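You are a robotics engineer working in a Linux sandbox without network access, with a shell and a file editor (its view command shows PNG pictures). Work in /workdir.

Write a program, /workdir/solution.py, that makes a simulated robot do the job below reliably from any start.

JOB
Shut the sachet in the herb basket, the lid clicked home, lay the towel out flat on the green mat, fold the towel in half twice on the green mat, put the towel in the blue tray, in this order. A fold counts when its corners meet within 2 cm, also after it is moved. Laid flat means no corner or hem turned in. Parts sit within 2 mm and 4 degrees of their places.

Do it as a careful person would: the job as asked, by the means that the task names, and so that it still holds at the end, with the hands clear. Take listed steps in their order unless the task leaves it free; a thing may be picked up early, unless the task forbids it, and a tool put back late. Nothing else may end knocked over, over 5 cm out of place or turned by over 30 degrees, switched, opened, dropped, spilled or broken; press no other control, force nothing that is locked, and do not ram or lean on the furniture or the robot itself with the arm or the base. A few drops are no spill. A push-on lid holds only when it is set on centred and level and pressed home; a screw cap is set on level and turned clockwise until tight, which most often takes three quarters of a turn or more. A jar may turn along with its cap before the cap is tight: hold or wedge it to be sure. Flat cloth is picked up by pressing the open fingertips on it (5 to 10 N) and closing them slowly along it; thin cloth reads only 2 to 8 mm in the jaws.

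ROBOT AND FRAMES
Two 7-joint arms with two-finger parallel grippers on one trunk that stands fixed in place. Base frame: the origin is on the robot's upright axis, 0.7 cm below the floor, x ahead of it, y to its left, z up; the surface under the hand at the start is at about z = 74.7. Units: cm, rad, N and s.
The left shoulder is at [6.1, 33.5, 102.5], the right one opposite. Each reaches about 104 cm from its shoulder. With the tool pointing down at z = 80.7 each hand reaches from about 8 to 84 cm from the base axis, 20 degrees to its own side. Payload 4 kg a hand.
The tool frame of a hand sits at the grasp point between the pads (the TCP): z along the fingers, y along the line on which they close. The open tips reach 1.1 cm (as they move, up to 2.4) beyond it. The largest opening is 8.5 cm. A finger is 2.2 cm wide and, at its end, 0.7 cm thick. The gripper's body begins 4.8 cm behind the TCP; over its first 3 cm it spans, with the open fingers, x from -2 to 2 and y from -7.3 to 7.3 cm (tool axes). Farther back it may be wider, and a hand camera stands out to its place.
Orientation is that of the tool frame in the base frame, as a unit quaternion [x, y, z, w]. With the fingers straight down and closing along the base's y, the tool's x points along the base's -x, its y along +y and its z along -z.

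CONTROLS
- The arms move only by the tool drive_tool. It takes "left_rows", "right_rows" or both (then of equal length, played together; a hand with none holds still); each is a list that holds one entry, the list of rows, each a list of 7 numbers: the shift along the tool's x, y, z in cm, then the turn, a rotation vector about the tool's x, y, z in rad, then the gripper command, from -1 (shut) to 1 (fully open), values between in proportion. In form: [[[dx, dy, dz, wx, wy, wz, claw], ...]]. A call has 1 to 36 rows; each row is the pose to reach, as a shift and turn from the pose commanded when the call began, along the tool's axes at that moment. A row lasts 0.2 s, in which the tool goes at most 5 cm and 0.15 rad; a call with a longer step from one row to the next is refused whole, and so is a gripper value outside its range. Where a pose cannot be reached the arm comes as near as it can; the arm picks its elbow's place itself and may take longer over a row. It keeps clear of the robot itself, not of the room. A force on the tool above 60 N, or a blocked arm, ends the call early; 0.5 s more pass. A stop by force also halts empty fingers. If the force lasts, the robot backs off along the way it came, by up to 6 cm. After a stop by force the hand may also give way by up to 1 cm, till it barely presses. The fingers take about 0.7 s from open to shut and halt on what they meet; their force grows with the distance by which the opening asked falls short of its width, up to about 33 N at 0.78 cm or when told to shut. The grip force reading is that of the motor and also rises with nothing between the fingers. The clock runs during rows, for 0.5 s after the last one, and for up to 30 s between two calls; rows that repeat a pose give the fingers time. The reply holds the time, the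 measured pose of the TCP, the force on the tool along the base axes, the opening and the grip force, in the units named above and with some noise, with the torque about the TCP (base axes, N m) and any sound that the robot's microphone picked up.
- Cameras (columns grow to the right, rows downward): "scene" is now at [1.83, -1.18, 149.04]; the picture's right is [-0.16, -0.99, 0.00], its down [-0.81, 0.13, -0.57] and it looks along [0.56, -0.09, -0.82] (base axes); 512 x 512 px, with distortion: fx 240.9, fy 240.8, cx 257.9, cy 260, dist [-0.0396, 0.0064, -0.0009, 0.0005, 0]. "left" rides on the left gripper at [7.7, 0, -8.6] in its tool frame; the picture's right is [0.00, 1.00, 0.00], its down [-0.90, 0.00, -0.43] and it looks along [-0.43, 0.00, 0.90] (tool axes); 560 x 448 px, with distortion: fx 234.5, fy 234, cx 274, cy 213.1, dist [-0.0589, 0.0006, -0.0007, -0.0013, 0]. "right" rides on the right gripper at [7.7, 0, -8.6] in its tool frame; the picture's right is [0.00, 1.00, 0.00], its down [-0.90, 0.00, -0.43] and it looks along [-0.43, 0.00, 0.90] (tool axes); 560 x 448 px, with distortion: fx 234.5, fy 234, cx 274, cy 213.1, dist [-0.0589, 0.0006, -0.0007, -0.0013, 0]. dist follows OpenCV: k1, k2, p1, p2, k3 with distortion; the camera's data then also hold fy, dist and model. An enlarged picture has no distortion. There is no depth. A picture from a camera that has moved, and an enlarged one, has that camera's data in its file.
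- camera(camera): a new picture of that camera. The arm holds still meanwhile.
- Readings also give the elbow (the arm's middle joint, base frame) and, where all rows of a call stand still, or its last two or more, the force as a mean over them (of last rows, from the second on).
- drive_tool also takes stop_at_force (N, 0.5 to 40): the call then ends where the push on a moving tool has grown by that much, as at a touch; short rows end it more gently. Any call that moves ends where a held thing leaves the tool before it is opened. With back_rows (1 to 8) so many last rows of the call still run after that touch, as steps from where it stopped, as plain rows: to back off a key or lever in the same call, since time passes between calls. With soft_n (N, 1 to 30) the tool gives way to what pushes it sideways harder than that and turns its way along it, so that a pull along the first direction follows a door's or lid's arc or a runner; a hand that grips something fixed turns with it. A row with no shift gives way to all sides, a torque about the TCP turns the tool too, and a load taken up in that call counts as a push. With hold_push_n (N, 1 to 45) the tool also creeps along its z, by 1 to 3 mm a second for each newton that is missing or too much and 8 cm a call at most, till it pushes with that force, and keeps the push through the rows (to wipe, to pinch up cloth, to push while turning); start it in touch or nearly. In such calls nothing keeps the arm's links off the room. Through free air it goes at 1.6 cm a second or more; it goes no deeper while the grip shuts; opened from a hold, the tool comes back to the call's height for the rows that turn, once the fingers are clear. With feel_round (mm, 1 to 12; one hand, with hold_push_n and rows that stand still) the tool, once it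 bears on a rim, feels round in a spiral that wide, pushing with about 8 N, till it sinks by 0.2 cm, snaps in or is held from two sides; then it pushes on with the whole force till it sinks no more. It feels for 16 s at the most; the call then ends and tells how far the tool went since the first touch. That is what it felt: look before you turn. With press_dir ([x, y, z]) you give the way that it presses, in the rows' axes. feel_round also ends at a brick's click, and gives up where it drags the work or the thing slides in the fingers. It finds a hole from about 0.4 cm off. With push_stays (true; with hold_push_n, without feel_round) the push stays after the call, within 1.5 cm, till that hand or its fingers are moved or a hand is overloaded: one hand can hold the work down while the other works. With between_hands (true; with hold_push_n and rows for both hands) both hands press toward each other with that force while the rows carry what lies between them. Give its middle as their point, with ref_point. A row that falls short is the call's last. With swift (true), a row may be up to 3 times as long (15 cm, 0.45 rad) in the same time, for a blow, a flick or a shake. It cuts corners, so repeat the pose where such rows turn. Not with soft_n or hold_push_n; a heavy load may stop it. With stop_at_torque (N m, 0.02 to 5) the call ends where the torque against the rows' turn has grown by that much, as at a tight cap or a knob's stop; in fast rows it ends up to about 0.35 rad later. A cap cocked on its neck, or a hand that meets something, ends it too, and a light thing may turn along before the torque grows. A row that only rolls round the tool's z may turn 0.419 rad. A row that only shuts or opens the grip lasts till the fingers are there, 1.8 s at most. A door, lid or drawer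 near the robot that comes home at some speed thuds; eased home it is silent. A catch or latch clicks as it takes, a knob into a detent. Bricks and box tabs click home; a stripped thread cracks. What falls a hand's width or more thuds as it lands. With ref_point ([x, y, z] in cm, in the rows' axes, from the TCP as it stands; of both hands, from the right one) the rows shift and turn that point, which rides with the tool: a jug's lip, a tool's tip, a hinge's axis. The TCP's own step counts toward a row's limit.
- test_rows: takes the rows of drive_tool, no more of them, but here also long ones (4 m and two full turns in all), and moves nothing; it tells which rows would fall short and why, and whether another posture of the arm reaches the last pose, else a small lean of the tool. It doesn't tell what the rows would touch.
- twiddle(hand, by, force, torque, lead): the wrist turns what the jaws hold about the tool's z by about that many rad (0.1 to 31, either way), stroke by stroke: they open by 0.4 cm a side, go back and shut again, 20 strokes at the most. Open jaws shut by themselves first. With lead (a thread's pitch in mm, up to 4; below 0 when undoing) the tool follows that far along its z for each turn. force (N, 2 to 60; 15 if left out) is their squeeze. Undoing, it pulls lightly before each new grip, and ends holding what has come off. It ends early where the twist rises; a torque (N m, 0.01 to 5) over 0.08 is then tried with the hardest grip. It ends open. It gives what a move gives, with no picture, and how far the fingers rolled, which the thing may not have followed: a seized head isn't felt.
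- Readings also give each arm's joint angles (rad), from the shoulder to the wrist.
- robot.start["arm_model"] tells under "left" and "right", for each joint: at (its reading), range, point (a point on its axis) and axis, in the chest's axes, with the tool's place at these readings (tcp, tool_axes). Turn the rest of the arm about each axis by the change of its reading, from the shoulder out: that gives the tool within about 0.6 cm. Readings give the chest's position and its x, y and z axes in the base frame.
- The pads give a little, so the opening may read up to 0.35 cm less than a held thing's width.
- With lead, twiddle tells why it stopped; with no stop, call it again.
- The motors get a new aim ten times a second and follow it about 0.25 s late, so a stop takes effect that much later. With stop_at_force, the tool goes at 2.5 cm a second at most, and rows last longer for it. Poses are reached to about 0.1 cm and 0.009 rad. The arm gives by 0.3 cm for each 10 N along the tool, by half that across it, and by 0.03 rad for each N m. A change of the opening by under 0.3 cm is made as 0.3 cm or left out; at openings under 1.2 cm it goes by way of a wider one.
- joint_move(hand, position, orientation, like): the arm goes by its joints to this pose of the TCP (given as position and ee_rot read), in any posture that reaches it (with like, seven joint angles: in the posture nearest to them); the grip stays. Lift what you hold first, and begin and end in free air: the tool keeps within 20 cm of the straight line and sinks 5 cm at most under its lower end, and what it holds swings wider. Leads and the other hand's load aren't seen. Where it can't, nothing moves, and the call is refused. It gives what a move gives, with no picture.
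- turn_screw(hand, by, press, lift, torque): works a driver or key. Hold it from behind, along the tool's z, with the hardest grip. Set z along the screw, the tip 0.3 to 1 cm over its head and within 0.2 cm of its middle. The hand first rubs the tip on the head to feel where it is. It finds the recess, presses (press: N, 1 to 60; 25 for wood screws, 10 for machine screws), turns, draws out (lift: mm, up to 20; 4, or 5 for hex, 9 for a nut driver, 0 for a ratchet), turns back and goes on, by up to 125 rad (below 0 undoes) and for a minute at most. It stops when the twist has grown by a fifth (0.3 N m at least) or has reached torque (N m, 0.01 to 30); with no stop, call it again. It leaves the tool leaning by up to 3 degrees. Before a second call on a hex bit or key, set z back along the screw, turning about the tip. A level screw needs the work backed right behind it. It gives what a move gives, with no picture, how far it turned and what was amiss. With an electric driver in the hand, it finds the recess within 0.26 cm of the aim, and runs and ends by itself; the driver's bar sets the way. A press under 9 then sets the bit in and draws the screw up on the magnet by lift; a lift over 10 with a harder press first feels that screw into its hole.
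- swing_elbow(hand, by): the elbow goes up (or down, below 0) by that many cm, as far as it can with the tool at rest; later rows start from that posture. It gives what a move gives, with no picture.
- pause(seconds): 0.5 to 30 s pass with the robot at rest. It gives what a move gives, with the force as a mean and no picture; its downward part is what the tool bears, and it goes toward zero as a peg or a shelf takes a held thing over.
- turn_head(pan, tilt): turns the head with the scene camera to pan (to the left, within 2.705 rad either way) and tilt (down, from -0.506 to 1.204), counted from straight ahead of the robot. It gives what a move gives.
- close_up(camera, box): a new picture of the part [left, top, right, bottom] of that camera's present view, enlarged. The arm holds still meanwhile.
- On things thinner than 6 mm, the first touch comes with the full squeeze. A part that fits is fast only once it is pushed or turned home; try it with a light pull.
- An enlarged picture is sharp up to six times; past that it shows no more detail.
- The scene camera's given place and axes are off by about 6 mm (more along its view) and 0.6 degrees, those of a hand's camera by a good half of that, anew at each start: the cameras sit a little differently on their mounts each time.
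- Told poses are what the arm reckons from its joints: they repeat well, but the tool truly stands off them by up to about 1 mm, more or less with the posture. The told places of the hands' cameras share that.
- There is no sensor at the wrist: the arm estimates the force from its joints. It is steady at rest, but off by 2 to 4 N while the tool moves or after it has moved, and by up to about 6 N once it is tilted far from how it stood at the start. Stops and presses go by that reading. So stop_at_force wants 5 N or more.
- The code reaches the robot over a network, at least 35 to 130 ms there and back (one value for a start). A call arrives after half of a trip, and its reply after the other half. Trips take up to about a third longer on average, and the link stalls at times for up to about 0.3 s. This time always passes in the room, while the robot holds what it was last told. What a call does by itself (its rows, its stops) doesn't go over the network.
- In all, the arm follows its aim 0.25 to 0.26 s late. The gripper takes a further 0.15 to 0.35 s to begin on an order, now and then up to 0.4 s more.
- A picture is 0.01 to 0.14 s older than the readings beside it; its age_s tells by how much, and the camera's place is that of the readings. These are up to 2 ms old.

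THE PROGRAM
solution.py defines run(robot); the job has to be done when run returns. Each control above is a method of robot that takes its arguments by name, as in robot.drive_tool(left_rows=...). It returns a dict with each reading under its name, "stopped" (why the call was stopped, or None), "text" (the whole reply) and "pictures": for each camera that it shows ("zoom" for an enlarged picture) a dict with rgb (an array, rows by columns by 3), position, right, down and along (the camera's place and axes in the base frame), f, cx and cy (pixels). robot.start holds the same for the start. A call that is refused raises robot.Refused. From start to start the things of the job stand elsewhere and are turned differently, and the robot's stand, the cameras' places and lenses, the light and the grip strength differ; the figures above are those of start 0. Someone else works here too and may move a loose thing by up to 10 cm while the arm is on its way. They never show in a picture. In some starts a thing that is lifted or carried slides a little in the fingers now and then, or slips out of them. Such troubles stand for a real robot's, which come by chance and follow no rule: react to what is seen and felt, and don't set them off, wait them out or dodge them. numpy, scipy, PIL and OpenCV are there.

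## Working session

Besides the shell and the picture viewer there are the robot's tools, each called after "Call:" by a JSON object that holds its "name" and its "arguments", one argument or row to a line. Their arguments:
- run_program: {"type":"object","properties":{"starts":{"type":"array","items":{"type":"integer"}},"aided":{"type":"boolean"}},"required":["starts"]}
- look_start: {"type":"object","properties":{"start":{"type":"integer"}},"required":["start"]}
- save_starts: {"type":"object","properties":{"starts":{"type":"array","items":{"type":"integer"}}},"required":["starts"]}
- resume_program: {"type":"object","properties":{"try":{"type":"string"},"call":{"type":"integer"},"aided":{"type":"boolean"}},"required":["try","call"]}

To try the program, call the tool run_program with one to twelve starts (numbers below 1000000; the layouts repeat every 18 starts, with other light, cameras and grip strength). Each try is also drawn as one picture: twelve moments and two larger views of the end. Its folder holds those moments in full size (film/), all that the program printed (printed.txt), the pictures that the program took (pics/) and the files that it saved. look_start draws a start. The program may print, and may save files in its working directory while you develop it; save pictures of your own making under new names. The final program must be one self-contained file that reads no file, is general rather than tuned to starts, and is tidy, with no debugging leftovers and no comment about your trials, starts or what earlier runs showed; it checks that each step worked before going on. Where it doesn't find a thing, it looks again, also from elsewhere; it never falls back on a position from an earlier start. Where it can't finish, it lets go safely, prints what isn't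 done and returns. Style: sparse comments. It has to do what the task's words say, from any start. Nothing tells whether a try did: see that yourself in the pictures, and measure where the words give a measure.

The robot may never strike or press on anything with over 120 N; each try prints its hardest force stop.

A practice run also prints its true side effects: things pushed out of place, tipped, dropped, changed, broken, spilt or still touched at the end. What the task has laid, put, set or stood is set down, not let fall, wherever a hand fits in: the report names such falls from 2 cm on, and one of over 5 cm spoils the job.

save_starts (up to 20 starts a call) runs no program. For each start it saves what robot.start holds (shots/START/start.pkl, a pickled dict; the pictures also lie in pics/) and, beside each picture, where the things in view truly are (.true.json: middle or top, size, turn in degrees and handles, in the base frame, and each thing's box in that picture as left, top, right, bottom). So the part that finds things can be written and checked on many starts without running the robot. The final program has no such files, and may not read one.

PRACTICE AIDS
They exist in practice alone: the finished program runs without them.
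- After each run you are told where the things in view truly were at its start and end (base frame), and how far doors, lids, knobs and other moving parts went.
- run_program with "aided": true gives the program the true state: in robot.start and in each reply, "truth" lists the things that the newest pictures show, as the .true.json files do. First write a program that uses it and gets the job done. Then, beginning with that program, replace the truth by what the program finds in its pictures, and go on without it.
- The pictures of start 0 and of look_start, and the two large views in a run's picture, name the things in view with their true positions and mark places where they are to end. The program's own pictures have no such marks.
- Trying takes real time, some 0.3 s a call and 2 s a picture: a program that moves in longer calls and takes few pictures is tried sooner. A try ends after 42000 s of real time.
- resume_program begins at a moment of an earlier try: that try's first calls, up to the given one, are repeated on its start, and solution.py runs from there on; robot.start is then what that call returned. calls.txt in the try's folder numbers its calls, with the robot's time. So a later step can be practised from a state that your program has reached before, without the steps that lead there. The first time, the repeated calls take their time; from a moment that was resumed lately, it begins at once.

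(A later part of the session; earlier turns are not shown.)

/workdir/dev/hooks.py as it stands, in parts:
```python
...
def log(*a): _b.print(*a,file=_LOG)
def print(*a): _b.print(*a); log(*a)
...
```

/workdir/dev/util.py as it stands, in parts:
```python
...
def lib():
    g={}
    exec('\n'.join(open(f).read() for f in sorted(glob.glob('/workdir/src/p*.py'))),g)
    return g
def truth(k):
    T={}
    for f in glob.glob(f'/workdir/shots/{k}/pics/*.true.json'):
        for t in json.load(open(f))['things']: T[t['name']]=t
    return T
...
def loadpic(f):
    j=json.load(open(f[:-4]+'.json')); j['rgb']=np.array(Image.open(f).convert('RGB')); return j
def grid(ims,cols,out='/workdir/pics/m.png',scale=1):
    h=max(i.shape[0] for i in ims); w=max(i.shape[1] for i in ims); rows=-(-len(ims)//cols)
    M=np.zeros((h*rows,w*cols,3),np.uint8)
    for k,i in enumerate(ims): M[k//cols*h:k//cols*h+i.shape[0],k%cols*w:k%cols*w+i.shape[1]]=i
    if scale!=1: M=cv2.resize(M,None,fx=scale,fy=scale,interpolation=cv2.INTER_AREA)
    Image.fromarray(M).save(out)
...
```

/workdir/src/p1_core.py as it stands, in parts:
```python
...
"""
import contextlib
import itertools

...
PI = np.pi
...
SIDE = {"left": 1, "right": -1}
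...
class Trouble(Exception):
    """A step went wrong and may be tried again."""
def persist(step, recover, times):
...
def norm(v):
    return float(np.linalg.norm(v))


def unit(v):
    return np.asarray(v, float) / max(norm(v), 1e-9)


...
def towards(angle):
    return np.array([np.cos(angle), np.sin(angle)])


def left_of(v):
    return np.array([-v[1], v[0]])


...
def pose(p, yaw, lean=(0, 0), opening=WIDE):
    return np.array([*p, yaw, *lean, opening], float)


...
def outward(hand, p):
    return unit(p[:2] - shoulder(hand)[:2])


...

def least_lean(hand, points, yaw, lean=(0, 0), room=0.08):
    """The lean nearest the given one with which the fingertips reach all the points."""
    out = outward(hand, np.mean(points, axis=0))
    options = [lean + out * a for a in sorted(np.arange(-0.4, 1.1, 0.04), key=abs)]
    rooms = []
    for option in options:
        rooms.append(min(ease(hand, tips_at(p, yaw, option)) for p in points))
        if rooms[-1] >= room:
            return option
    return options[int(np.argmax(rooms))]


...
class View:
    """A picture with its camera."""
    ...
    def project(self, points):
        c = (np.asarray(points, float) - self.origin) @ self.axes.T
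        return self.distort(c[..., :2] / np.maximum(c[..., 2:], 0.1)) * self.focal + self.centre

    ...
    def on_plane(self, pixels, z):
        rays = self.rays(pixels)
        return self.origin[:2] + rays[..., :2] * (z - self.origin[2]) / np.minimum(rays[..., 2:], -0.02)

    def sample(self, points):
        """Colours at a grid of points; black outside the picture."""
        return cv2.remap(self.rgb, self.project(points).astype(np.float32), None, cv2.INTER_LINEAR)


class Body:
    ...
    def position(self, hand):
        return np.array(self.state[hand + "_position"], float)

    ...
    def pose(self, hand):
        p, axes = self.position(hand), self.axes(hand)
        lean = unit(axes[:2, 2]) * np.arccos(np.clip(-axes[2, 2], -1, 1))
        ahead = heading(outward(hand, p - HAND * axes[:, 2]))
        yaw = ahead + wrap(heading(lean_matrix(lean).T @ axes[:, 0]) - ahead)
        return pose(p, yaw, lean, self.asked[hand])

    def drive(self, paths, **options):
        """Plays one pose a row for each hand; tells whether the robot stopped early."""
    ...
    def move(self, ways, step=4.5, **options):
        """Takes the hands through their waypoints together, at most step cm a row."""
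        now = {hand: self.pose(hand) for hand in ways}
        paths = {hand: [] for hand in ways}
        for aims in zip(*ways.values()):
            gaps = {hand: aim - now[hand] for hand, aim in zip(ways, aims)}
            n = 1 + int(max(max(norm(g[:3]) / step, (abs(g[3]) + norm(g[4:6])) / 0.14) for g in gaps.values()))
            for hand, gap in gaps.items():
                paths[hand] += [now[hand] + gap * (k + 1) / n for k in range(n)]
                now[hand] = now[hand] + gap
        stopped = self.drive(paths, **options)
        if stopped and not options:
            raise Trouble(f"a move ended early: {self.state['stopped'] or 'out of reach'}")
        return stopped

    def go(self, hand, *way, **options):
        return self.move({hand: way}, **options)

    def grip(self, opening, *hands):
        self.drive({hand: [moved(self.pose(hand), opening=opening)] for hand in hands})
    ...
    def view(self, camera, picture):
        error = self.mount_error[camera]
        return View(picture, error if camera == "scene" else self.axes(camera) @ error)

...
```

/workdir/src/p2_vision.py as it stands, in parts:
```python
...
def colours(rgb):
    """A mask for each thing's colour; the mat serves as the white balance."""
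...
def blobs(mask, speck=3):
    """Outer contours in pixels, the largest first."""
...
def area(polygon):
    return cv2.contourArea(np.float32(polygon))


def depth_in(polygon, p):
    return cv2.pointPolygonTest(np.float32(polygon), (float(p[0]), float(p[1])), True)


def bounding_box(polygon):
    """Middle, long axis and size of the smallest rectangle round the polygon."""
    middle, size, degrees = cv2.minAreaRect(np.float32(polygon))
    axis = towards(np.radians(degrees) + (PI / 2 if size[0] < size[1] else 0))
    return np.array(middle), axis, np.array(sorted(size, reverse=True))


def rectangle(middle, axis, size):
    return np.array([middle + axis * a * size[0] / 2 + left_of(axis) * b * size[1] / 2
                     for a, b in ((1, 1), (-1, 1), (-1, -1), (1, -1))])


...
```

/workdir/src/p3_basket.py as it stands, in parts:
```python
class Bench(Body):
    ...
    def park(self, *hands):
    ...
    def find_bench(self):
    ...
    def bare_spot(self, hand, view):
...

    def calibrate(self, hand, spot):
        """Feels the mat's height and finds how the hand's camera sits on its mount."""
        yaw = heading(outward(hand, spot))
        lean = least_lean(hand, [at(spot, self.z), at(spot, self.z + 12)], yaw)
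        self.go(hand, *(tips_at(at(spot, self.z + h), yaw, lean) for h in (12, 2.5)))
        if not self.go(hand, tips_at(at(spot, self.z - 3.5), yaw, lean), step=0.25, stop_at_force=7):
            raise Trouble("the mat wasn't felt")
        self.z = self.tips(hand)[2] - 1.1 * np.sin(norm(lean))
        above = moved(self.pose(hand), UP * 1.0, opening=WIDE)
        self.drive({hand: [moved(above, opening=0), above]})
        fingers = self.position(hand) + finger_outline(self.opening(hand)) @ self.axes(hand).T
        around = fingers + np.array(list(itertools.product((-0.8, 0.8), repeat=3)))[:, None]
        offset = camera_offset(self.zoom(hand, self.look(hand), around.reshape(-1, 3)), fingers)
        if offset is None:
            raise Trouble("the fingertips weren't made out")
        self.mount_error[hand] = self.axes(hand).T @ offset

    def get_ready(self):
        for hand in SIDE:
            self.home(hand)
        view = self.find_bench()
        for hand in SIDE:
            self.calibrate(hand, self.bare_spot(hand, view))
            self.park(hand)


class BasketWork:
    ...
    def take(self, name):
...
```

```bash
cd /workdir && cat dev/base0.py | head -150; cat dev/e12.py; cat dev/e14.py
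```

```text
import time
import numpy as np
import cv2
from scipy.spatial.transform import Rotation as Rot, Slerp

DOWN = np.diag([-1.0, 1.0, -1.0])
def Rz(a): return Rot.from_rotvec([0, 0, a]).as_matrix()
def Ry(a): return Rot.from_rotvec([0, a, 0]).as_matrix()
def Rx(a): return Rot.from_rotvec([a, 0, 0]).as_matrix()
def down(yaw=0.0, pitch=0.0): return Rz(yaw) @ Ry(pitch) @ DOWN
def claw(w): return float(np.clip(w / 8.5 * 2 - 1, -1, 1))

class Bot:
    def __init__(s, robot):
        s.r = robot
        s.last = robot.start
        s.w = {h: (8.5 if robot.start[h + '_opening'] > 8 else (0 if robot.start[h+'_gripper_force']>3 else robot.start[h + '_opening'])) for h in ('left', 'right')}
        s.n = 0
    def p(s, h): return np.array(s.last[h + '_position'], float)
    def R(s, h): return Rot.from_quat(s.last[h + '_ee_rot']).as_matrix()
    def f(s, h): return np.array(s.last[h + '_wrist_force'], float)
    def log(s, tag=''):
        l = s.last
        print(f"#{s.n} t={l['time']:.1f} {tag}", *[f"| {h[0].upper()} {l[h+'_position']} F{l[h+'_wrist_force']} o={l[h+'_opening']} g={l[h+'_gripper_force']}" for h in ('left','right')], l['stopped'] or '', *[x for x in l['text'].split('\n') if not x.startswith(('left_','right_','time','chest','head','left joints','right joints','truth'))])
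    def call(s, name, **k):
        s.n += 1
        out = getattr(s.r, name)(**k)
        if 'left_position' in out: s.last = out
        return out
    def rows(s, h, poses):
        p0, R0 = s.p(h), s.R(h)
        return [[*(R0.T @ (p - p0)), *Rot.from_matrix(R0.T @ R).as_rotvec(), claw(w)] for p, R, w in poses]
    def play(s, paths, **k):
        n = len(next(iter(paths.values())))
        for i in range(0, n, 36):
            a = {h + '_rows': [[[float(v) for v in r] for r in s.rows(h, P[i:i + 36])]] for h, P in paths.items()}
            out = s.call('drive_tool', **a, **k)
            for h, P in paths.items(): s.w[h] = P[i:i + 36][-1][2]
            s.log()
            if out['stopped']: break
        return out
    def go(s, step=4.0, turn=0.13, hold=0, opts={}, **way):
        way = {h: (v if isinstance(v, list) else [v]) for h, v in way.items()}
        cur = {h: (s.p(h), s.R(h), s.w[h]) for h in way}
        paths = {h: [] for h in way}
        for i in range(len(next(iter(way.values())))):
            nxt = {}
            n = 1
            for h in way:
                t = tuple(way[h][i]) + (None,) * 3
                nxt[h] = tuple(c if v is None else (np.array(v, float) if j<2 else v) for j, (c, v) in enumerate(zip(cur[h], t)))
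                n = max(n, np.linalg.norm(nxt[h][0] - cur[h][0]) / step, Rot.from_matrix(cur[h][1].T @ nxt[h][1]).magnitude() / turn, t[3] or 0)
            n = int(np.ceil(n))
            for h in way:
                rv = Rot.from_matrix(cur[h][1].T @ nxt[h][1]).as_rotvec()
                for j in range(1, n + 1):
                    u = j / n
                    paths[h].append((cur[h][0] + u * (nxt[h][0] - cur[h][0]), cur[h][1] @ Rot.from_rotvec(rv * u).as_matrix(), cur[h][2] + u * (nxt[h][2] - cur[h][2])))
            cur = nxt
        for h in way: paths[h] += [paths[h][-1]] * hold
        return s.play(paths, **opts)
    def pic(s, cam):
        out = s.call('camera', camera=cam)
        s.truth = {t['name']: t for t in out.get('truth', [])}
        return out['pictures'][cam]
    def zoom(s, cam, box):
        out = s.call('close_up', camera=cam, box=[int(v) for v in box])
        return out['pictures']['zoom']

def project(pic, P):
    P = np.atleast_2d(np.array(P, float)) - pic['position']
    z = P @ pic['along']
    x, y = P @ pic['right'] / z, P @ pic['down'] / z
    if pic.get('dist') is not None:
        k1, k2, p1, p2, k3 = pic['dist']
        r2 = x * x + y * y
        g = 1 + r2 * (k1 + r2 * (k2 + r2 * k3))
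        x, y = x * g + 2 * p1 * x * y + p2 * (r2 + 2 * x * x), y * g + p1 * (r2 + 2 * y * y) + 2 * p2 * x * y
    return np.stack([pic['cx'] + pic['f'] * x, pic['cy'] + pic.get('fy', pic['f']) * y], -1)

def reach(w): return 1.1 + 0.935 * (np.sqrt(5.715 ** 2 - (w / 2 - 0.49) ** 2) - 4.30)
def tow(b, cam='scene'):
    pic=b.pic(cam); t=b.truth.get('towel')
    print('towel', t and (t['own_corners'], t['lies_open'], t['top_z']), round(time.time()-T0))
    return t
T0=time.time()
def pinch(b, pts, z, w=3.5, push=7):
    b.go(**{h: [([*p[:2], z + 9], R, w), ([*p[:2], z + reach(w) + 0.8], R, w, 3)] for h, (p, R) in pts.items()})
    paths = {h: [(b.p(h), b.R(h), w)] * 6 + [(b.p(h), b.R(h), w * (1 - k / 6)) for k in range(1, 7)] + [(b.p(h), b.R(h), 0)] for h in pts}
    return b.play(paths, hold_push_n=push)
def shot(b, c=None, r=70):
    pic=b.pic('scene'); t=b.truth.get('towel')
    print('towel', t and (t['own_corners'], t['lies_open'], t['top_z']), round(time.time()-T0))
    u,v=project(pic, t['centre'] if c is None else c)[0]
    b.zoom('scene',[max(u-r,0),max(v-r,0),u+r,v+r])
    return t

def home(b):
    for h,sg in (('left',1),('right',-1)):
        b.call('joint_move', hand=h, position=[40,sg*38,105], orientation=[float(v) for v in Rot.from_matrix(down(np.pi)).as_quat()], like=[0,0.3,0,1.5,0,1.3,0])
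        print(b.last[h+'_joint angles'], b.last[h+'_elbow']); b.log()
def pinch2(b, pts, z, w=3.5, depth=0.1, n=2):
    b.go(**{h: [([*p[:2], z + 11], R, w), ([*p[:2], z + reach(w) + 1.2], R, w, 3), ([*p[:2], z + reach(w) +0.3- depth], R, w, 3)] for h, (p, R) in pts.items()})
    paths = {h: [(b.p(h)-[0,0,0.02*max(0,b.f(h)[2])], b.R(h), ww) for ww in ([w/2+.2,0] if n==2 else [0])] for h in pts}
    return b.play(paths)
PI=np.pi
def unit(v): v=np.array(v,float); return v/np.linalg.norm(v)
def camto(d, tilt=0.0, roll=0.0):
    """tool down, camera side towards d"""
    return Rz(np.arctan2(d[1],d[0])+PI)@Rx(roll)@Ry(tilt)@DOWN
def P(p,z): return np.array([p[0],p[1],z],float)
def arc(p0,p1,z,h0,h1,top,n=8):
    out=[]
    for k in range(1,n+1):
        a=PI*k/n; u=(1-np.cos(a))/2*0.5+0.5*k/n
        q=p0[:2]+(p1[:2]-p0[:2])*u
        out.append(P(q,z+h0+(h1-h0)*u+top*np.sin(a)**0.8 if k<n else z+h1))
    return out
def tilt(R, d, a):
    """swing the tool's z towards horizontal direction d"""
    ax=np.cross([0,0,-1],P(d,0))
    return Rot.from_rotvec(unit(ax)*a).as_matrix()@R
def tcp(tip,R): return np.array(tip)-R[:,2]*2.4
_log=Bot.log
def log(s,tag=''):
    l=s.last
    hs=[h for h in ('left','right') if h in getattr(s,'act',('left','right'))]
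    print(f"#{s.n} t={l['time']:.1f}", *[f"| {h[0].upper()} {l[h+'_position']} F{l[h+'_wrist_force']} o={l[h+'_opening']} g={l[h+'_gripper_force']}" for h in hs], l['stopped'] or '', *[x for x in l['text'].split('\n') if not x.startswith(('left_','right_','time','chest','head','left joints','right joints','truth'))])
Bot.log=log
_play=Bot.play
def play(s,paths,**k):
    s.act=list(paths); return _play(s,paths,**k)
Bot.play=play
def rel(b,tag):
    t=b.truth['towel']; C=np.array(t['own_corners']); k=np.argmin(C[:,2]) if tag=='' else 3
    print(tag,'rel',np.round(C-C[k],1).tolist(),'top',t['top_z'])
def run(robot):
    b = Bot(robot)
    z=74.7
    t=tow(b)
    C=np.array(t['own_corners'])[:,:2]
    e=unit(C[2]-C[1]); n=unit(C[0]-C[1]+C[3]-C[2])
    R={'left':camto(e),'right':camto(-e)}
    pinch2(b, {'left': (C[2]-e*1.9+n*1.3, R['left']), 'right': (C[1]+e*1.9+n*1.3, R['right'])}, z, depth=0.25)
    t=tow(b); C=np.array(t['own_corners'])[:,:2]
    K={'left':3,'right':0}; S={'left':1,'right':-1}
    flap={h:29.6-(C[K[h]]-b.p(h)[:2])@n for h in K}; print(flap)
    for part in (slice(0,7),slice(7,8)):
        end={h:C[K[h]]-S[h]*e*1.9+e*1.15-n*(flap[h]-0.2-0.6*S[h]-0.4) for h in K}
        way={}
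        for h in end:
            Rs=[tilt(R[h],-n,0.001+0.35*max(0,(k-1)/6)) for k in range(8)]
            way[h]=[(tcp(p,r),r) for p,r in zip(arc(b.p(h),end[h],z,0.2,1.8,9),Rs)][part]
        b.go(**way,step=3)
        t=tow(b); C=np.array(t['own_corners'])[:,:2]
    b.pic('left');b.pic('right')
    b.go(**{h:[(None,),(None,None,5,1),(b.p(h)+P(n*1,3),),(b.p(h)+P(n*3,12),R[h])] for h in end})
    t=shot(b,r=55)
    C=np.array(t['own_corners'])[:,:2]
    B=(C[2]+C[3])/2; A=(C[0]+C[1])/2
    e=unit(A-B); n=-np.array([e[1],-e[0]])
    R=camto(n)
    b.go(right=([35,-50,100],),left=(P(A+n*5,z+12),R))
    c=C[0]+n*6-e*3.7; W=4.8
    b.go(left=[(P(c,z+reach(W)+1.2),R,W,4)])
    b.play({'left':[(b.p('left'),R,W)]*3+[(b.p('left'),R,w) for w in (W-1,W-2,W-3,0)]},hold_push_n=8)
    t=tow(b)
    C=np.array(t['own_corners'])[:,:2]; B=C[3]
    flap=39.7-(b.p('left')[:2]-B)@e; print(flap)
    W=arc(b.p('left'),B+n*6+e*(flap-0.6),z,0.2,3.0,13)
    Rs=[tilt(R,e,0.001+0.35*max(0,(k-1)/6)) for k in range(8)]
    b.go(left=[(tcp(p,r),r) for p,r in zip(W,Rs)],step=3)
    tow(b,'left')
    b.go(left=[(None,),(None,None,7.5,1),(b.p('left')+P(-e*6,1.5),),(b.p('left')+P(-e*9,16),R),([35,50,100],)])
    t=shot(b,r=35); rel(b,'folded'); print(t['corners'])
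    b.go(right=[([47,12,z+14],camto([1,-1]),8)])
def run(robot):
    b = Bot(robot)
    z=74.7
    t=tow(b); rel(b,'before')
    d=np.array([0,1.,0])
    R0=camto([1,0])
    S=np.array([X,8.6+IN,z])
    def pose(w,h=0,a=None):
        a=np.arcsin(1.2/(w+0.7)) if a is None else a
        R=tilt(R0,[0,1],a); u=np.array([0,np.cos(a),np.sin(a)])
        return (S+[0,0,1.3+h]-R[:,2]*reach(w)-u*w/2,R,w)
    b.go(right=[pose(8.3,8),pose(8.3,2),(*pose(8.3),3)])
    b.play({'right':[pose(w) for w in np.arange(8,4.9,-0.5)]})
    shot(b,r=35); rel(b,'in'); b.pic('right')
    b.play({'right':[pose(w) for w in np.arange(4.5,1.9,-0.5)]+[(*pose(2)[:2],0)]})
    shot(b,r=35); rel(b,'pinched'); b.pic('right')
    b.go(right=[(b.p('right')+[0,4,10],),(P([47,14],z+22),)],step=3)
    t=shot(b,r=45); rel(b,'lifted')
    p=b.p('right'); low=min(c[2] for c in t['own_corners'])-z-0.5
    H=22-low
    b.go(right=[(P(p,z+H+1),),(P(p+[0,-6,0],z+H-3),),(P(p+[0,-6-(H-7.5)*0.9,0],z+4.0),)],step=2.5)
    tow(b); rel(b,'laid')
    p=b.p('right')
    b.go(right=[(p+[0,-2.5,0],None,7,3),(None,),(None,),(p+[0,-5,6],),(p+[0,-15,18],)])
    shot(b,r=35); rel(b,'after')
```

```bash
cd /workdir && grep -n -A7 snap runs/033_start2[0169]/log.txt | cut -c1-200 | cut -d- -f3- ; sed -n 44,50p runs/033_start20/calls.txt | cut -c1-400
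```

```text
6.42, 1.91, 35.6] o=1.59 g=38.0 heard: snap
#46 t=92.4 | R [55.93, -46.64, 82.41] F[0.9, -1.32, 2.17] o=4.03 g=0.0
#47 t=93.2 | R [55.47, -46.69, 83.69] F[0.5, -0.5, -0.5] o=4.03 g=0.1
a move ended early: out of reach; trying again
#48 t=94.0 | R [55.52, -46.73, 85.38] F[-0.4, -0.8, 1.3] o=4.03 g=0.0
#49 t=95.4 | R [49.18, -31.03, 85.33] F[-0.8, -0.9, 1.8] o=8.51 g=0.1
#50 camera right ([[53.0, 18.3, 75.2], [46.6, 11.0, 75.1], [43.9, 13.1, 77.6], [40.5, 34.1, 75.1]], 0.27, 81.1)
#51 t=98.5 | R [33.03, -50.05, 103.95] F[-0.2, 1.1, 1.1] o=8.51 g=0.1

3.55, -0.07, 16.93] o=1.6 g=29.7 heard: snap
#53 t=87.2 | R [75.76, -37.98, 80.91] F[-0.66, 0.61, 1.09] o=4.03 g=0.1
#54 t=88.0 | R [75.62, -38.04, 82.81] F[1.7, 0.0, 0.7] o=4.06 g=0.1
a move ended early: out of reach; trying again
#55 t=88.7 | R [75.6, -38.01, 83.77] F[2.3, -0.1, -0.4] o=4.06 g=0.1
#56 t=90.3 | R [59.37, -30.29, 83.58] F[1.8, -0.4, 1.2] o=8.51 g=0.0
#57 camera right ([[63.2, 22.2, 73.4], [58.4, 14.3, 73.4], [55.8, 15.3, 75.0], [49.5, 33.4, 73.3]], 0.27, 79.5)
#58 t=93.1 | R [33.03, -50.0, 104.01] F[1.1, -0.2, 1.2] o=8.51 g=0.1

2.82, 0.47, 15.56] o=1.6 g=24.8 heard: snap
#45 t=77.3 | R [69.36, -49.61, 82.25] F[1.38, 0.63, -1.9] o=3.98 g=0.1
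#46 t=78.1 | R [69.18, -49.56, 84.32] F[1.9, -1.1, -3.2] o=3.98 g=0.0
a move ended early: out of reach; trying again
#47 t=78.8 | R [69.16, -49.55, 85.2] F[0.0, -0.8, -2.1] o=3.98 g=0.1
#48 t=80.9 | R [59.84, -35.73, 85.02] F[1.4, 0.1, -4.6] o=8.5 g=0.0
#49 camera right ([[60.3, 15.7, 75.3], [55.6, 8.0, 74.9], [52.5, 8.4, 77.3], [45.9, 29.6, 74.9]], 0.27, 80.5)
#50 t=83.7 | R [32.9, -49.95, 104.0] F[3.0, 0.5, -2.4] o=8.5 g=0.0

3.83, 1.5, 19.22] o=1.58 g=44.8 heard: snap
#45 t=76.2 | R [44.67, -46.87, 81.0] F[-0.88, 0.48, 1.48] o=4.03 g=0.0
#46 t=77.1 | R [44.65, -46.85, 83.91] F[0.2, 0.2, -1.5] o=4.03 g=0.0
#47 camera right ([[56.4, 17.2, 75.3], [52.5, 8.0, 73.4], [53.3, 10.6, 74.3], [37.1, 27.1, 73.4]], 0.24, 79.2)
#48 t=79.5 | R [33.06, -49.86, 104.05] F[-0.7, -0.6, -0.9] o=8.53 g=0.1
#49 camera scene ([[56.4, 17.2, 75.3], [52.5, 8.0, 73.4], [53.3, 10.6, 74.3], [37.1, 27.1, 73.4]], 0.24, 79.2)
#50 close_up scene ([[56.4, 17.2, 75.3], [52.5, 8.0, 73.4], [53.3, 10.6, 74.3], [37.1, 27.1, 73.4]], 0.24, 79.2)
real 89
44 88.1 s drive_tool
45 90.3 s drive_tool
46 92.4 s drive_tool
47 93.2 s drive_tool
48 94.0 s drive_tool
49 95.4 s drive_tool
50 95.5 s camera
```

```bash
cd /workdir && cat dev/show.sh dev/mont.py; cat dev/util.py; ls runs/007_start0/pics | grep png | tr '\n' ' '; ls runs/005_start0/pics | grep png | tr '\n' ' '; ls runs/033_start24/pics | grep png | tail -3
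```

```text
#!/bin/bash
# show.sh cols scale pattern
cd /workdir; d=$(ls -d runs/* | tail -1); python3 dev/mont.py $1 $2 $(ls $d/pics/*.png | grep -v /000_ | grep -E "$3"); date
import sys
from PIL import Image, ImageDraw
def mont(files, out, cols=3, scale=1.0):
    ims=[Image.open(f).convert('RGB') for f in files]
    w=max(i.width for i in ims); h=max(i.height for i in ims)
    rows=(len(ims)+cols-1)//cols
    W,H=int(w*scale),int(h*scale)
    M=Image.new('RGB',(W*cols,H*rows))
    for k,(i,f) in enumerate(zip(ims,files)):
        i=i.resize((int(i.width*scale),int(i.height*scale)),Image.LANCZOS)
        p=f.split('/')
        ImageDraw.Draw(i).text((3,3),(p[1][:14]+' ' if len(p)>2 else '')+p[-1][:-4],fill=(255,255,0))
        M.paste(i,((k%cols)*W,(k//cols)*H))
    M.save(out)
if __name__=='__main__':
    mont(sys.argv[3:], '/workdir/pics/m.png', int(sys.argv[1]), float(sys.argv[2]))
import json,pickle,glob,sys,os,numpy as np,cv2
from PIL import Image
np.set_printoptions(precision=2,suppress=True,linewidth=200)
def lib():
    g={}
    exec('\n'.join(open(f).read() for f in sorted(glob.glob('/workdir/src/p*.py'))),g)
    return g
def truth(k):
    T={}
    for f in glob.glob(f'/workdir/shots/{k}/pics/*.true.json'):
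        for t in json.load(open(f))['things']: T[t['name']]=t
    return T
def start(k): return pickle.load(open(f'/workdir/shots/{k}/start.pkl','rb'))
def loadpic(f):
    j=json.load(open(f[:-4]+'.json')); j['rgb']=np.array(Image.open(f).convert('RGB')); return j
def grid(ims,cols,out='/workdir/pics/m.png',scale=1):
    h=max(i.shape[0] for i in ims); w=max(i.shape[1] for i in ims); rows=-(-len(ims)//cols)
    M=np.zeros((h*rows,w*cols,3),np.uint8)
    for k,i in enumerate(ims): M[k//cols*h:k//cols*h+i.shape[0],k%cols*w:k%cols*w+i.shape[1]]=i
    if scale!=1: M=cv2.resize(M,None,fx=scale,fy=scale,interpolation=cv2.INTER_AREA)
    Image.fromarray(M).save(out)
def toolpose(v):
    a=np.radians(25.5); r,d,l=v.axes
    x=-np.sin(a)*l-np.cos(a)*d; z=np.cos(a)*l-np.sin(a)*d
    R=np.array([x,r,z]).T
    return v.origin-R@[7.7,0,-8.6],R
032_zoom.png 034_scene.png 035_zoom.png 039_scene.png 040_zoom.png 044_right.png 046_scene.png 047_zoom.png 049_scene.png 050_zoom.png 000_left.png 000_right.png 000_scene.png 005_scene.png 006_zoom.png 010_left.png 012_scene.png 013_zoom.png 015_scene.png 016_zoom.png 020_right.png 022_scene.png 023_zoom.png 032_scene.png 033_zoom.png 035_scene.png 036_zoom.png 059_right.png
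062_scene.png
063_zoom.png
```

```bash
cd /workdir && python3 dev/mont.py 3 0.8 runs/005_start0/pics/{006,013,016,036}_zoom.png runs/007_start0/pics/032_zoom.png runs/033_start24/pics/063_zoom.png
```

```text
(no output)
```

View /workdir/pics/m.png

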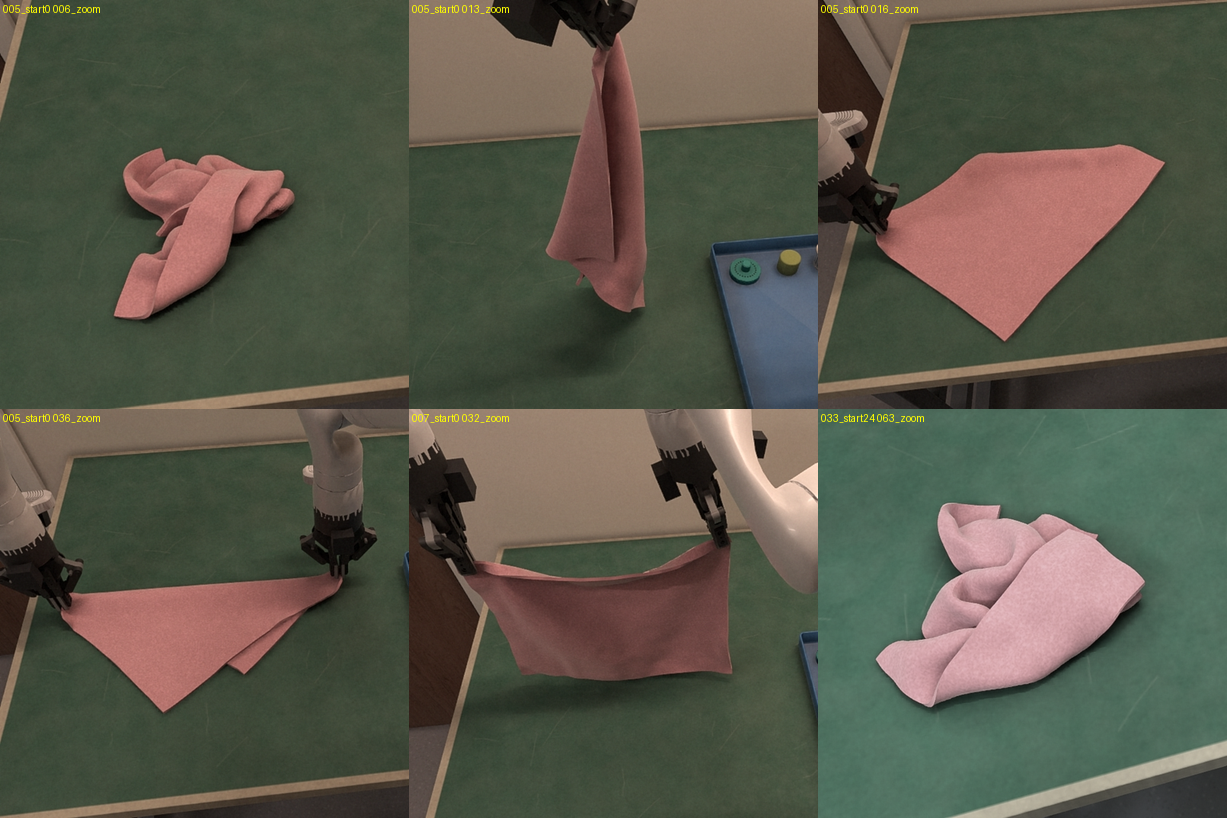

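```bash
cd /workdir && ls dev; grep -l "3.2" dev/e*.py; cat dev/e5.py | head -30; cat dev/e7.py | head -24; python3 - <<'E'
import sys; sys.path.insert(0,'dev')
from util import *
T=truth(3); print(T.keys()); print(T['towel'])
E
```

```text
b1.py
b2.py
b3.py
b4.py
base0.py
e1.py
e10.py
e11.py
e12.py
e13.py
e14.py
e15.py
e2.py
e3.py
e4.py
e5.py
e6.py
e7.py
e8.py
e9.py
hooks.py
lint.py
masks.py
mk.sh
mont.py
show.sh
tail.py
util.py
dev/e10.py
dev/e14.py
dev/e5.py
dev/e6.py
def run(robot):
    b = Bot(robot)
    z=74.7
    b.go(left=[(None,None,3.5),(b.p('left')+[0,0,8],)])
    t=shot(b,r=80)
    C=np.array(t['own_corners'])[:,:2]
    e=unit(C[2]-C[1]); n=np.array([e[1],-e[0]])
    pinch2(b, {'left': (C[2]-e*1.5+n*1.4, camto(e)), 'right': (C[1]+e*1.5+n*1.4, camto(-e))}, z)
    tow(b,'right');tow(b,'left')
    D=np.linalg.norm(b.p('left')-b.p('right'))/2
    b.go(left=[(b.p('left')+[0,0,10],),([64,10+D,z+35],camto([0,1]))], right=[(b.p('right')+[0,0,10],),([64,10-D,z+35],camto([0,-1],0.3))])
    shot(b,r=100)
    W=[(63,28),(54,15),(42,6),(37,3.2)]
    b.go(left=[([x,10+D,z+h],) for x,h in W], right=[([x,10-D,z+h],camto([0,-1],0.01*h-.03)) for x,h in W],step=3)
    shot(b,r=80)
    b.go(left=[(None,None,3.5),(b.p('left')+[-2,0,8],),([40,38,105],)],right=[(None,None,3.5),(b.p('right')+[-2,0,8],),([40,-30,105],)])
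    shot(b,r=80)
def run(robot):
    b = Bot(robot)
    z=74.7
    t=shot(b,r=60)
    C=np.array(t['own_corners'])[:,:2]
    A=(C[2]+C[3])/2; B=(C[0]+C[1])/2
    e=unit(A-B); n=np.array([e[1],-e[0]])
    pinch2(b, {'left': (A+n*6-e*1.4, camto(n))}, z, w=4.0, depth=0.2)
    tow(b,'left')
    W=arc(b.p('left'),B+n*6+e*2.2,z,2.5,4.0,15)
    b.go(left=[(p,) for p in W[:4]],step=3)
    shot(b,r=60)
    b.go(left=[(p,) for p in W[4:]],step=3)
    shot(b,r=50)
    tow(b,'left')
    b.go(left=[(None,None,2.0),(b.p('left')+[0,0,8],),([45,32,100],)])
    t=shot(b,r=40)
    C=np.array(t['own_corners'])[:,:2]
    B=C.mean(0)
    pinch2(b, {'right': (B+n*6+e*1.8, camto(n))}, z, w=6.0, depth=0.0)
    tow(b,'right')
    shot(b,r=40)
    b.go(right=[(b.p('right')+[0,0,10],),([47,-15,z+27],)],step=3)
    shot(b,r=50)
dict_keys(['herb sachet', 'basket lid', 'towel', 'green mat', 'return tray', 'blue tray', 'herb basket'])
{'name': 'towel', 'centre': [51.8, 21.3, 75.4], 'corners': [[42.4, 22.8, 75.3], [49.0, 8.1, 74.0], [63.6, 23.7, 74.0], [49.5, 33.4, 73.5]], 'top_z': 79.7, 'own_corners': [[63.2, 22.2, 73.6], [58.4, 14.3, 73.6], [55.8, 15.3, 75.2], [49.5, 33.4, 73.5]], 'lies_open': 0.27, 'box': [220, 150, 358, 256]}
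```

```bash
cd /workdir && python3 - <<'E'
import re
p=open('src/p1_core.py').read()
p=p.replace('''def least_lean(hand, points, yaw, lean=(0, 0), room=0.08):
    """The lean nearest the given one with which the fingertips reach all the points."""
    out = outward(hand, np.mean(points, axis=0))
''','''def least_lean(hand, points, yaw, lean=(0, 0), level=False):
    """The lean nearest the given one with which the fingertips reach all the points; level keeps both tips level."""
    out = outward(hand, np.mean(points, axis=0))
    if level:
        out = towards(yaw) * np.copysign(1, out @ towards(yaw))
''').replace('if rooms[-1] >= room:','if rooms[-1] >= 0.08:')
p=p.replace('''        stopped = self.drive(paths, **options)
        if stopped and not options:
            raise Trouble(f"a move ended early: {self.state['stopped'] or 'out of reach'}")
        return stopped
''','''        stopped = self.drive(paths, **options)
        if options:
            return stopped
        if not self.state["stopped"] and 0.7 < max(norm(self.position(hand) - now[hand][:3]) for hand in now) < 4:
            stopped = self.drive({hand: [(self.pose(hand) + q) / 2, q] for hand, q in now.items()})
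        if stopped:
            raise Trouble(f"a move ended early: {self.state['stopped'] or 'out of reach'}")
        return False
''')
p=p.replace('import contextlib\n','import collections\nimport contextlib\n')
open('src/p1_core.py','w').write(p)

p=open('src/p3_basket.py').read()
p=p.replace('''    def calibrate(self, hand, spot):
        """Feels the mat's height and finds how the hand's camera sits on its mount."""
''','''    def calibrate(self, hand):
        """Feels the mat's height and finds how the hand's camera sits on its mount."""
        spot = self.bare_spot(hand, self.find_bench())
''').replace('''        view = self.find_bench()
        for hand in SIDE:
            self.calibrate(hand, self.bare_spot(hand, view))
            self.park(hand)
''','''        for hand in SIDE:
            persist(lambda: self.calibrate(hand), self.park, 3)
            self.park(hand)
''')
open('src/p3_basket.py','w').write(p)

p=open('src/p2_vision.py').read()
p+='''

Corner = collections.namedtuple("Corner", "place inward angle flaw")


def find_towel(view, z, mat):
    """The towel's outline at height z, anticlockwise with a point every 2 mm, or None."""
    for pixels in blobs(colours(view.rgb)["towel"], 3)[:6]:
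        outline = view.on_plane(pixels, z)
        if area(outline) > 40 and depth_in(mat, np.median(outline, axis=0)) > -3:
            outline = outline[::int(np.sign(cv2.contourArea(np.float32(outline), True)))]
            outline = ndimage.gaussian_filter1d(outline, 1, axis=0, mode="wrap")
            run = np.cumsum(np.linalg.norm(outline - np.roll(outline, 1, axis=0), axis=1))
            return np.stack([np.interp(np.arange(0, run[-1], 0.2), run, v, period=run[-1]) for v in outline.T], -1)
    return None


def fit_line(points):
    """A point on the line, its direction along the points, and how far they stray from it."""
    middle = points.mean(axis=0)
    way = np.linalg.svd(points - middle, full_matrices=False)[2][0]
    return middle, way * np.copysign(1, way @ (points[-1] - points[0])), np.std(points @ left_of(way))


def corners_of(outline):
    """The outline's convex points; flaw grows as one looks less like a corner of the cloth."""
    back, ahead = (np.roll(outline, k, axis=0) - outline for k in (9, -9))
    angles = (np.arctan2(*back.T[::-1]) - np.arctan2(*ahead.T[::-1])) % (2 * PI)
    corners = []
    for i in np.flatnonzero((angles == ndimage.minimum_filter1d(angles, 15, mode="wrap")) & (angles < 2.5)):
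        (p, a, bend_a), (q, b, bend_b) = (fit_line(outline.take(i + k * np.arange(3, 16), axis=0, mode="wrap"))
                                          for k in (-1, 1))
        angle, inward = np.arccos(np.clip(a @ b, -1, 1)), unit(a + b)
        tip = p + a * np.linalg.lstsq(np.c_[a, -b], q - p, rcond=None)[0][0]
        blunt = np.linalg.norm(outline - tip, axis=1).min()
        flaw = max(angle - 1.6, 0) * 2 + max(1.3 - angle, 0) + blunt * np.sin(angle / 2) * 2 + (bend_a + bend_b) * 3
        corners.append(Corner(tip if norm(tip - outline[i]) < 0.8 else outline[i], inward, angle, flaw))
    return corners


def quadrilateral(outline):
    """The corners nearest those of the bounding box, anticlockwise from a long side; None if there aren't four."""
    corners = corners_of(outline)
    picks = [min(range(len(corners)), key=lambda k: norm(corners[k].place - p), default=None)
             for p in rectangle(*bounding_box(outline))]
    return [corners[k] for k in picks] if len(set(picks)) == 4 else None


def bulge(outline, a, b):
    """How far the outline strays from the straight line on its way from a to b."""
    i, j = (np.argmin(np.linalg.norm(outline - p, axis=1)) for p in (a, b))
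    return np.abs((np.roll(outline, -i, axis=0)[:(j - i) % len(outline) + 1] - a) @ left_of(unit(b - a))).max()
'''
open('src/p2_vision.py','w').write(p)
E
cat > dev/corn.py <<'E'
import sys; sys.path.insert(0,'/workdir/dev')
from util import *
import re,ast
g=lib(); globals().update({k:v for k,v in g.items() if k[0]!='_'})
def runlog(f):
    d=os.path.dirname(os.path.dirname(f)); L=open(d+'/log.txt').read()
    return d,L
def truth_for(f):
    d,L=runlog(f)
    pics=sorted(p for p in glob.glob(d+'/pics/*.png') if '/000_' not in p)
    lines=[l for l in L.split('\n') if re.match(r'#\d+ (camera|close_up)',l)]
    l=lines[pics.index(f)]
    z=float(re.search(r'^z ([\d.]+)',L,re.M).group(1))
    return z,(np.array(ast.literal_eval(l[l.index('('):])[0]) if '(' in l else None)
BIG=np.array([[10,-70],[110,-70],[110,70],[10,70.]])
def draw(f,span=56,px=6,h=0.4,at_=None):
    z,C=truth_for(f); v=View(loadpic(f))
    o=find_towel(v,z+h,BIG)
    c=(o.min(0)+o.max(0))/2 if at_ is None else at_
    n=int(span*px); u=(np.arange(n)-n/2)/px
    G=np.stack([c[0]-u[:,None]+0*u,c[1]-u[None]+0*u[:,None],np.full((n,n),z+h)],-1)
    im=v.sample(G).copy()
    P=lambda p:(int(round((c[1]-p[1])*px+n/2)),int(round((c[0]-p[0])*px+n/2)))
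    cv2.polylines(im,[np.array([P(p) for p in o])],True,(255,255,255),1)
    for k in corners_of(o):
        cv2.line(im,P(k.place),P(k.place+k.inward*2),(0,0,255),1)
        cv2.putText(im,f'{k.flaw:.1f}',P(k.place-k.inward*2.5+[-0.5,1.5]),0,0.4,(255,255,0),1)
    if C is not None:
        for p in C: cv2.circle(im,P(v.on_plane(v.project(p),z+h)),3,(0,255,255),1)
    cv2.putText(im,f.split('/')[-3][4:]+' '+f.split('/')[-1][:3],(2,10),0,0.4,(255,255,255),1)
    return im
if __name__=='__main__':
    grid([draw(f,float(sys.argv[2]),float(sys.argv[3])) for f in sys.argv[4:]],int(sys.argv[1]))
E
python3 dev/corn.py 2 44 9 runs/033_start24/pics/063_zoom.png $(ls runs/033_start29/pics/*zoom.png | tail -1)
```

```text
(no output)
```

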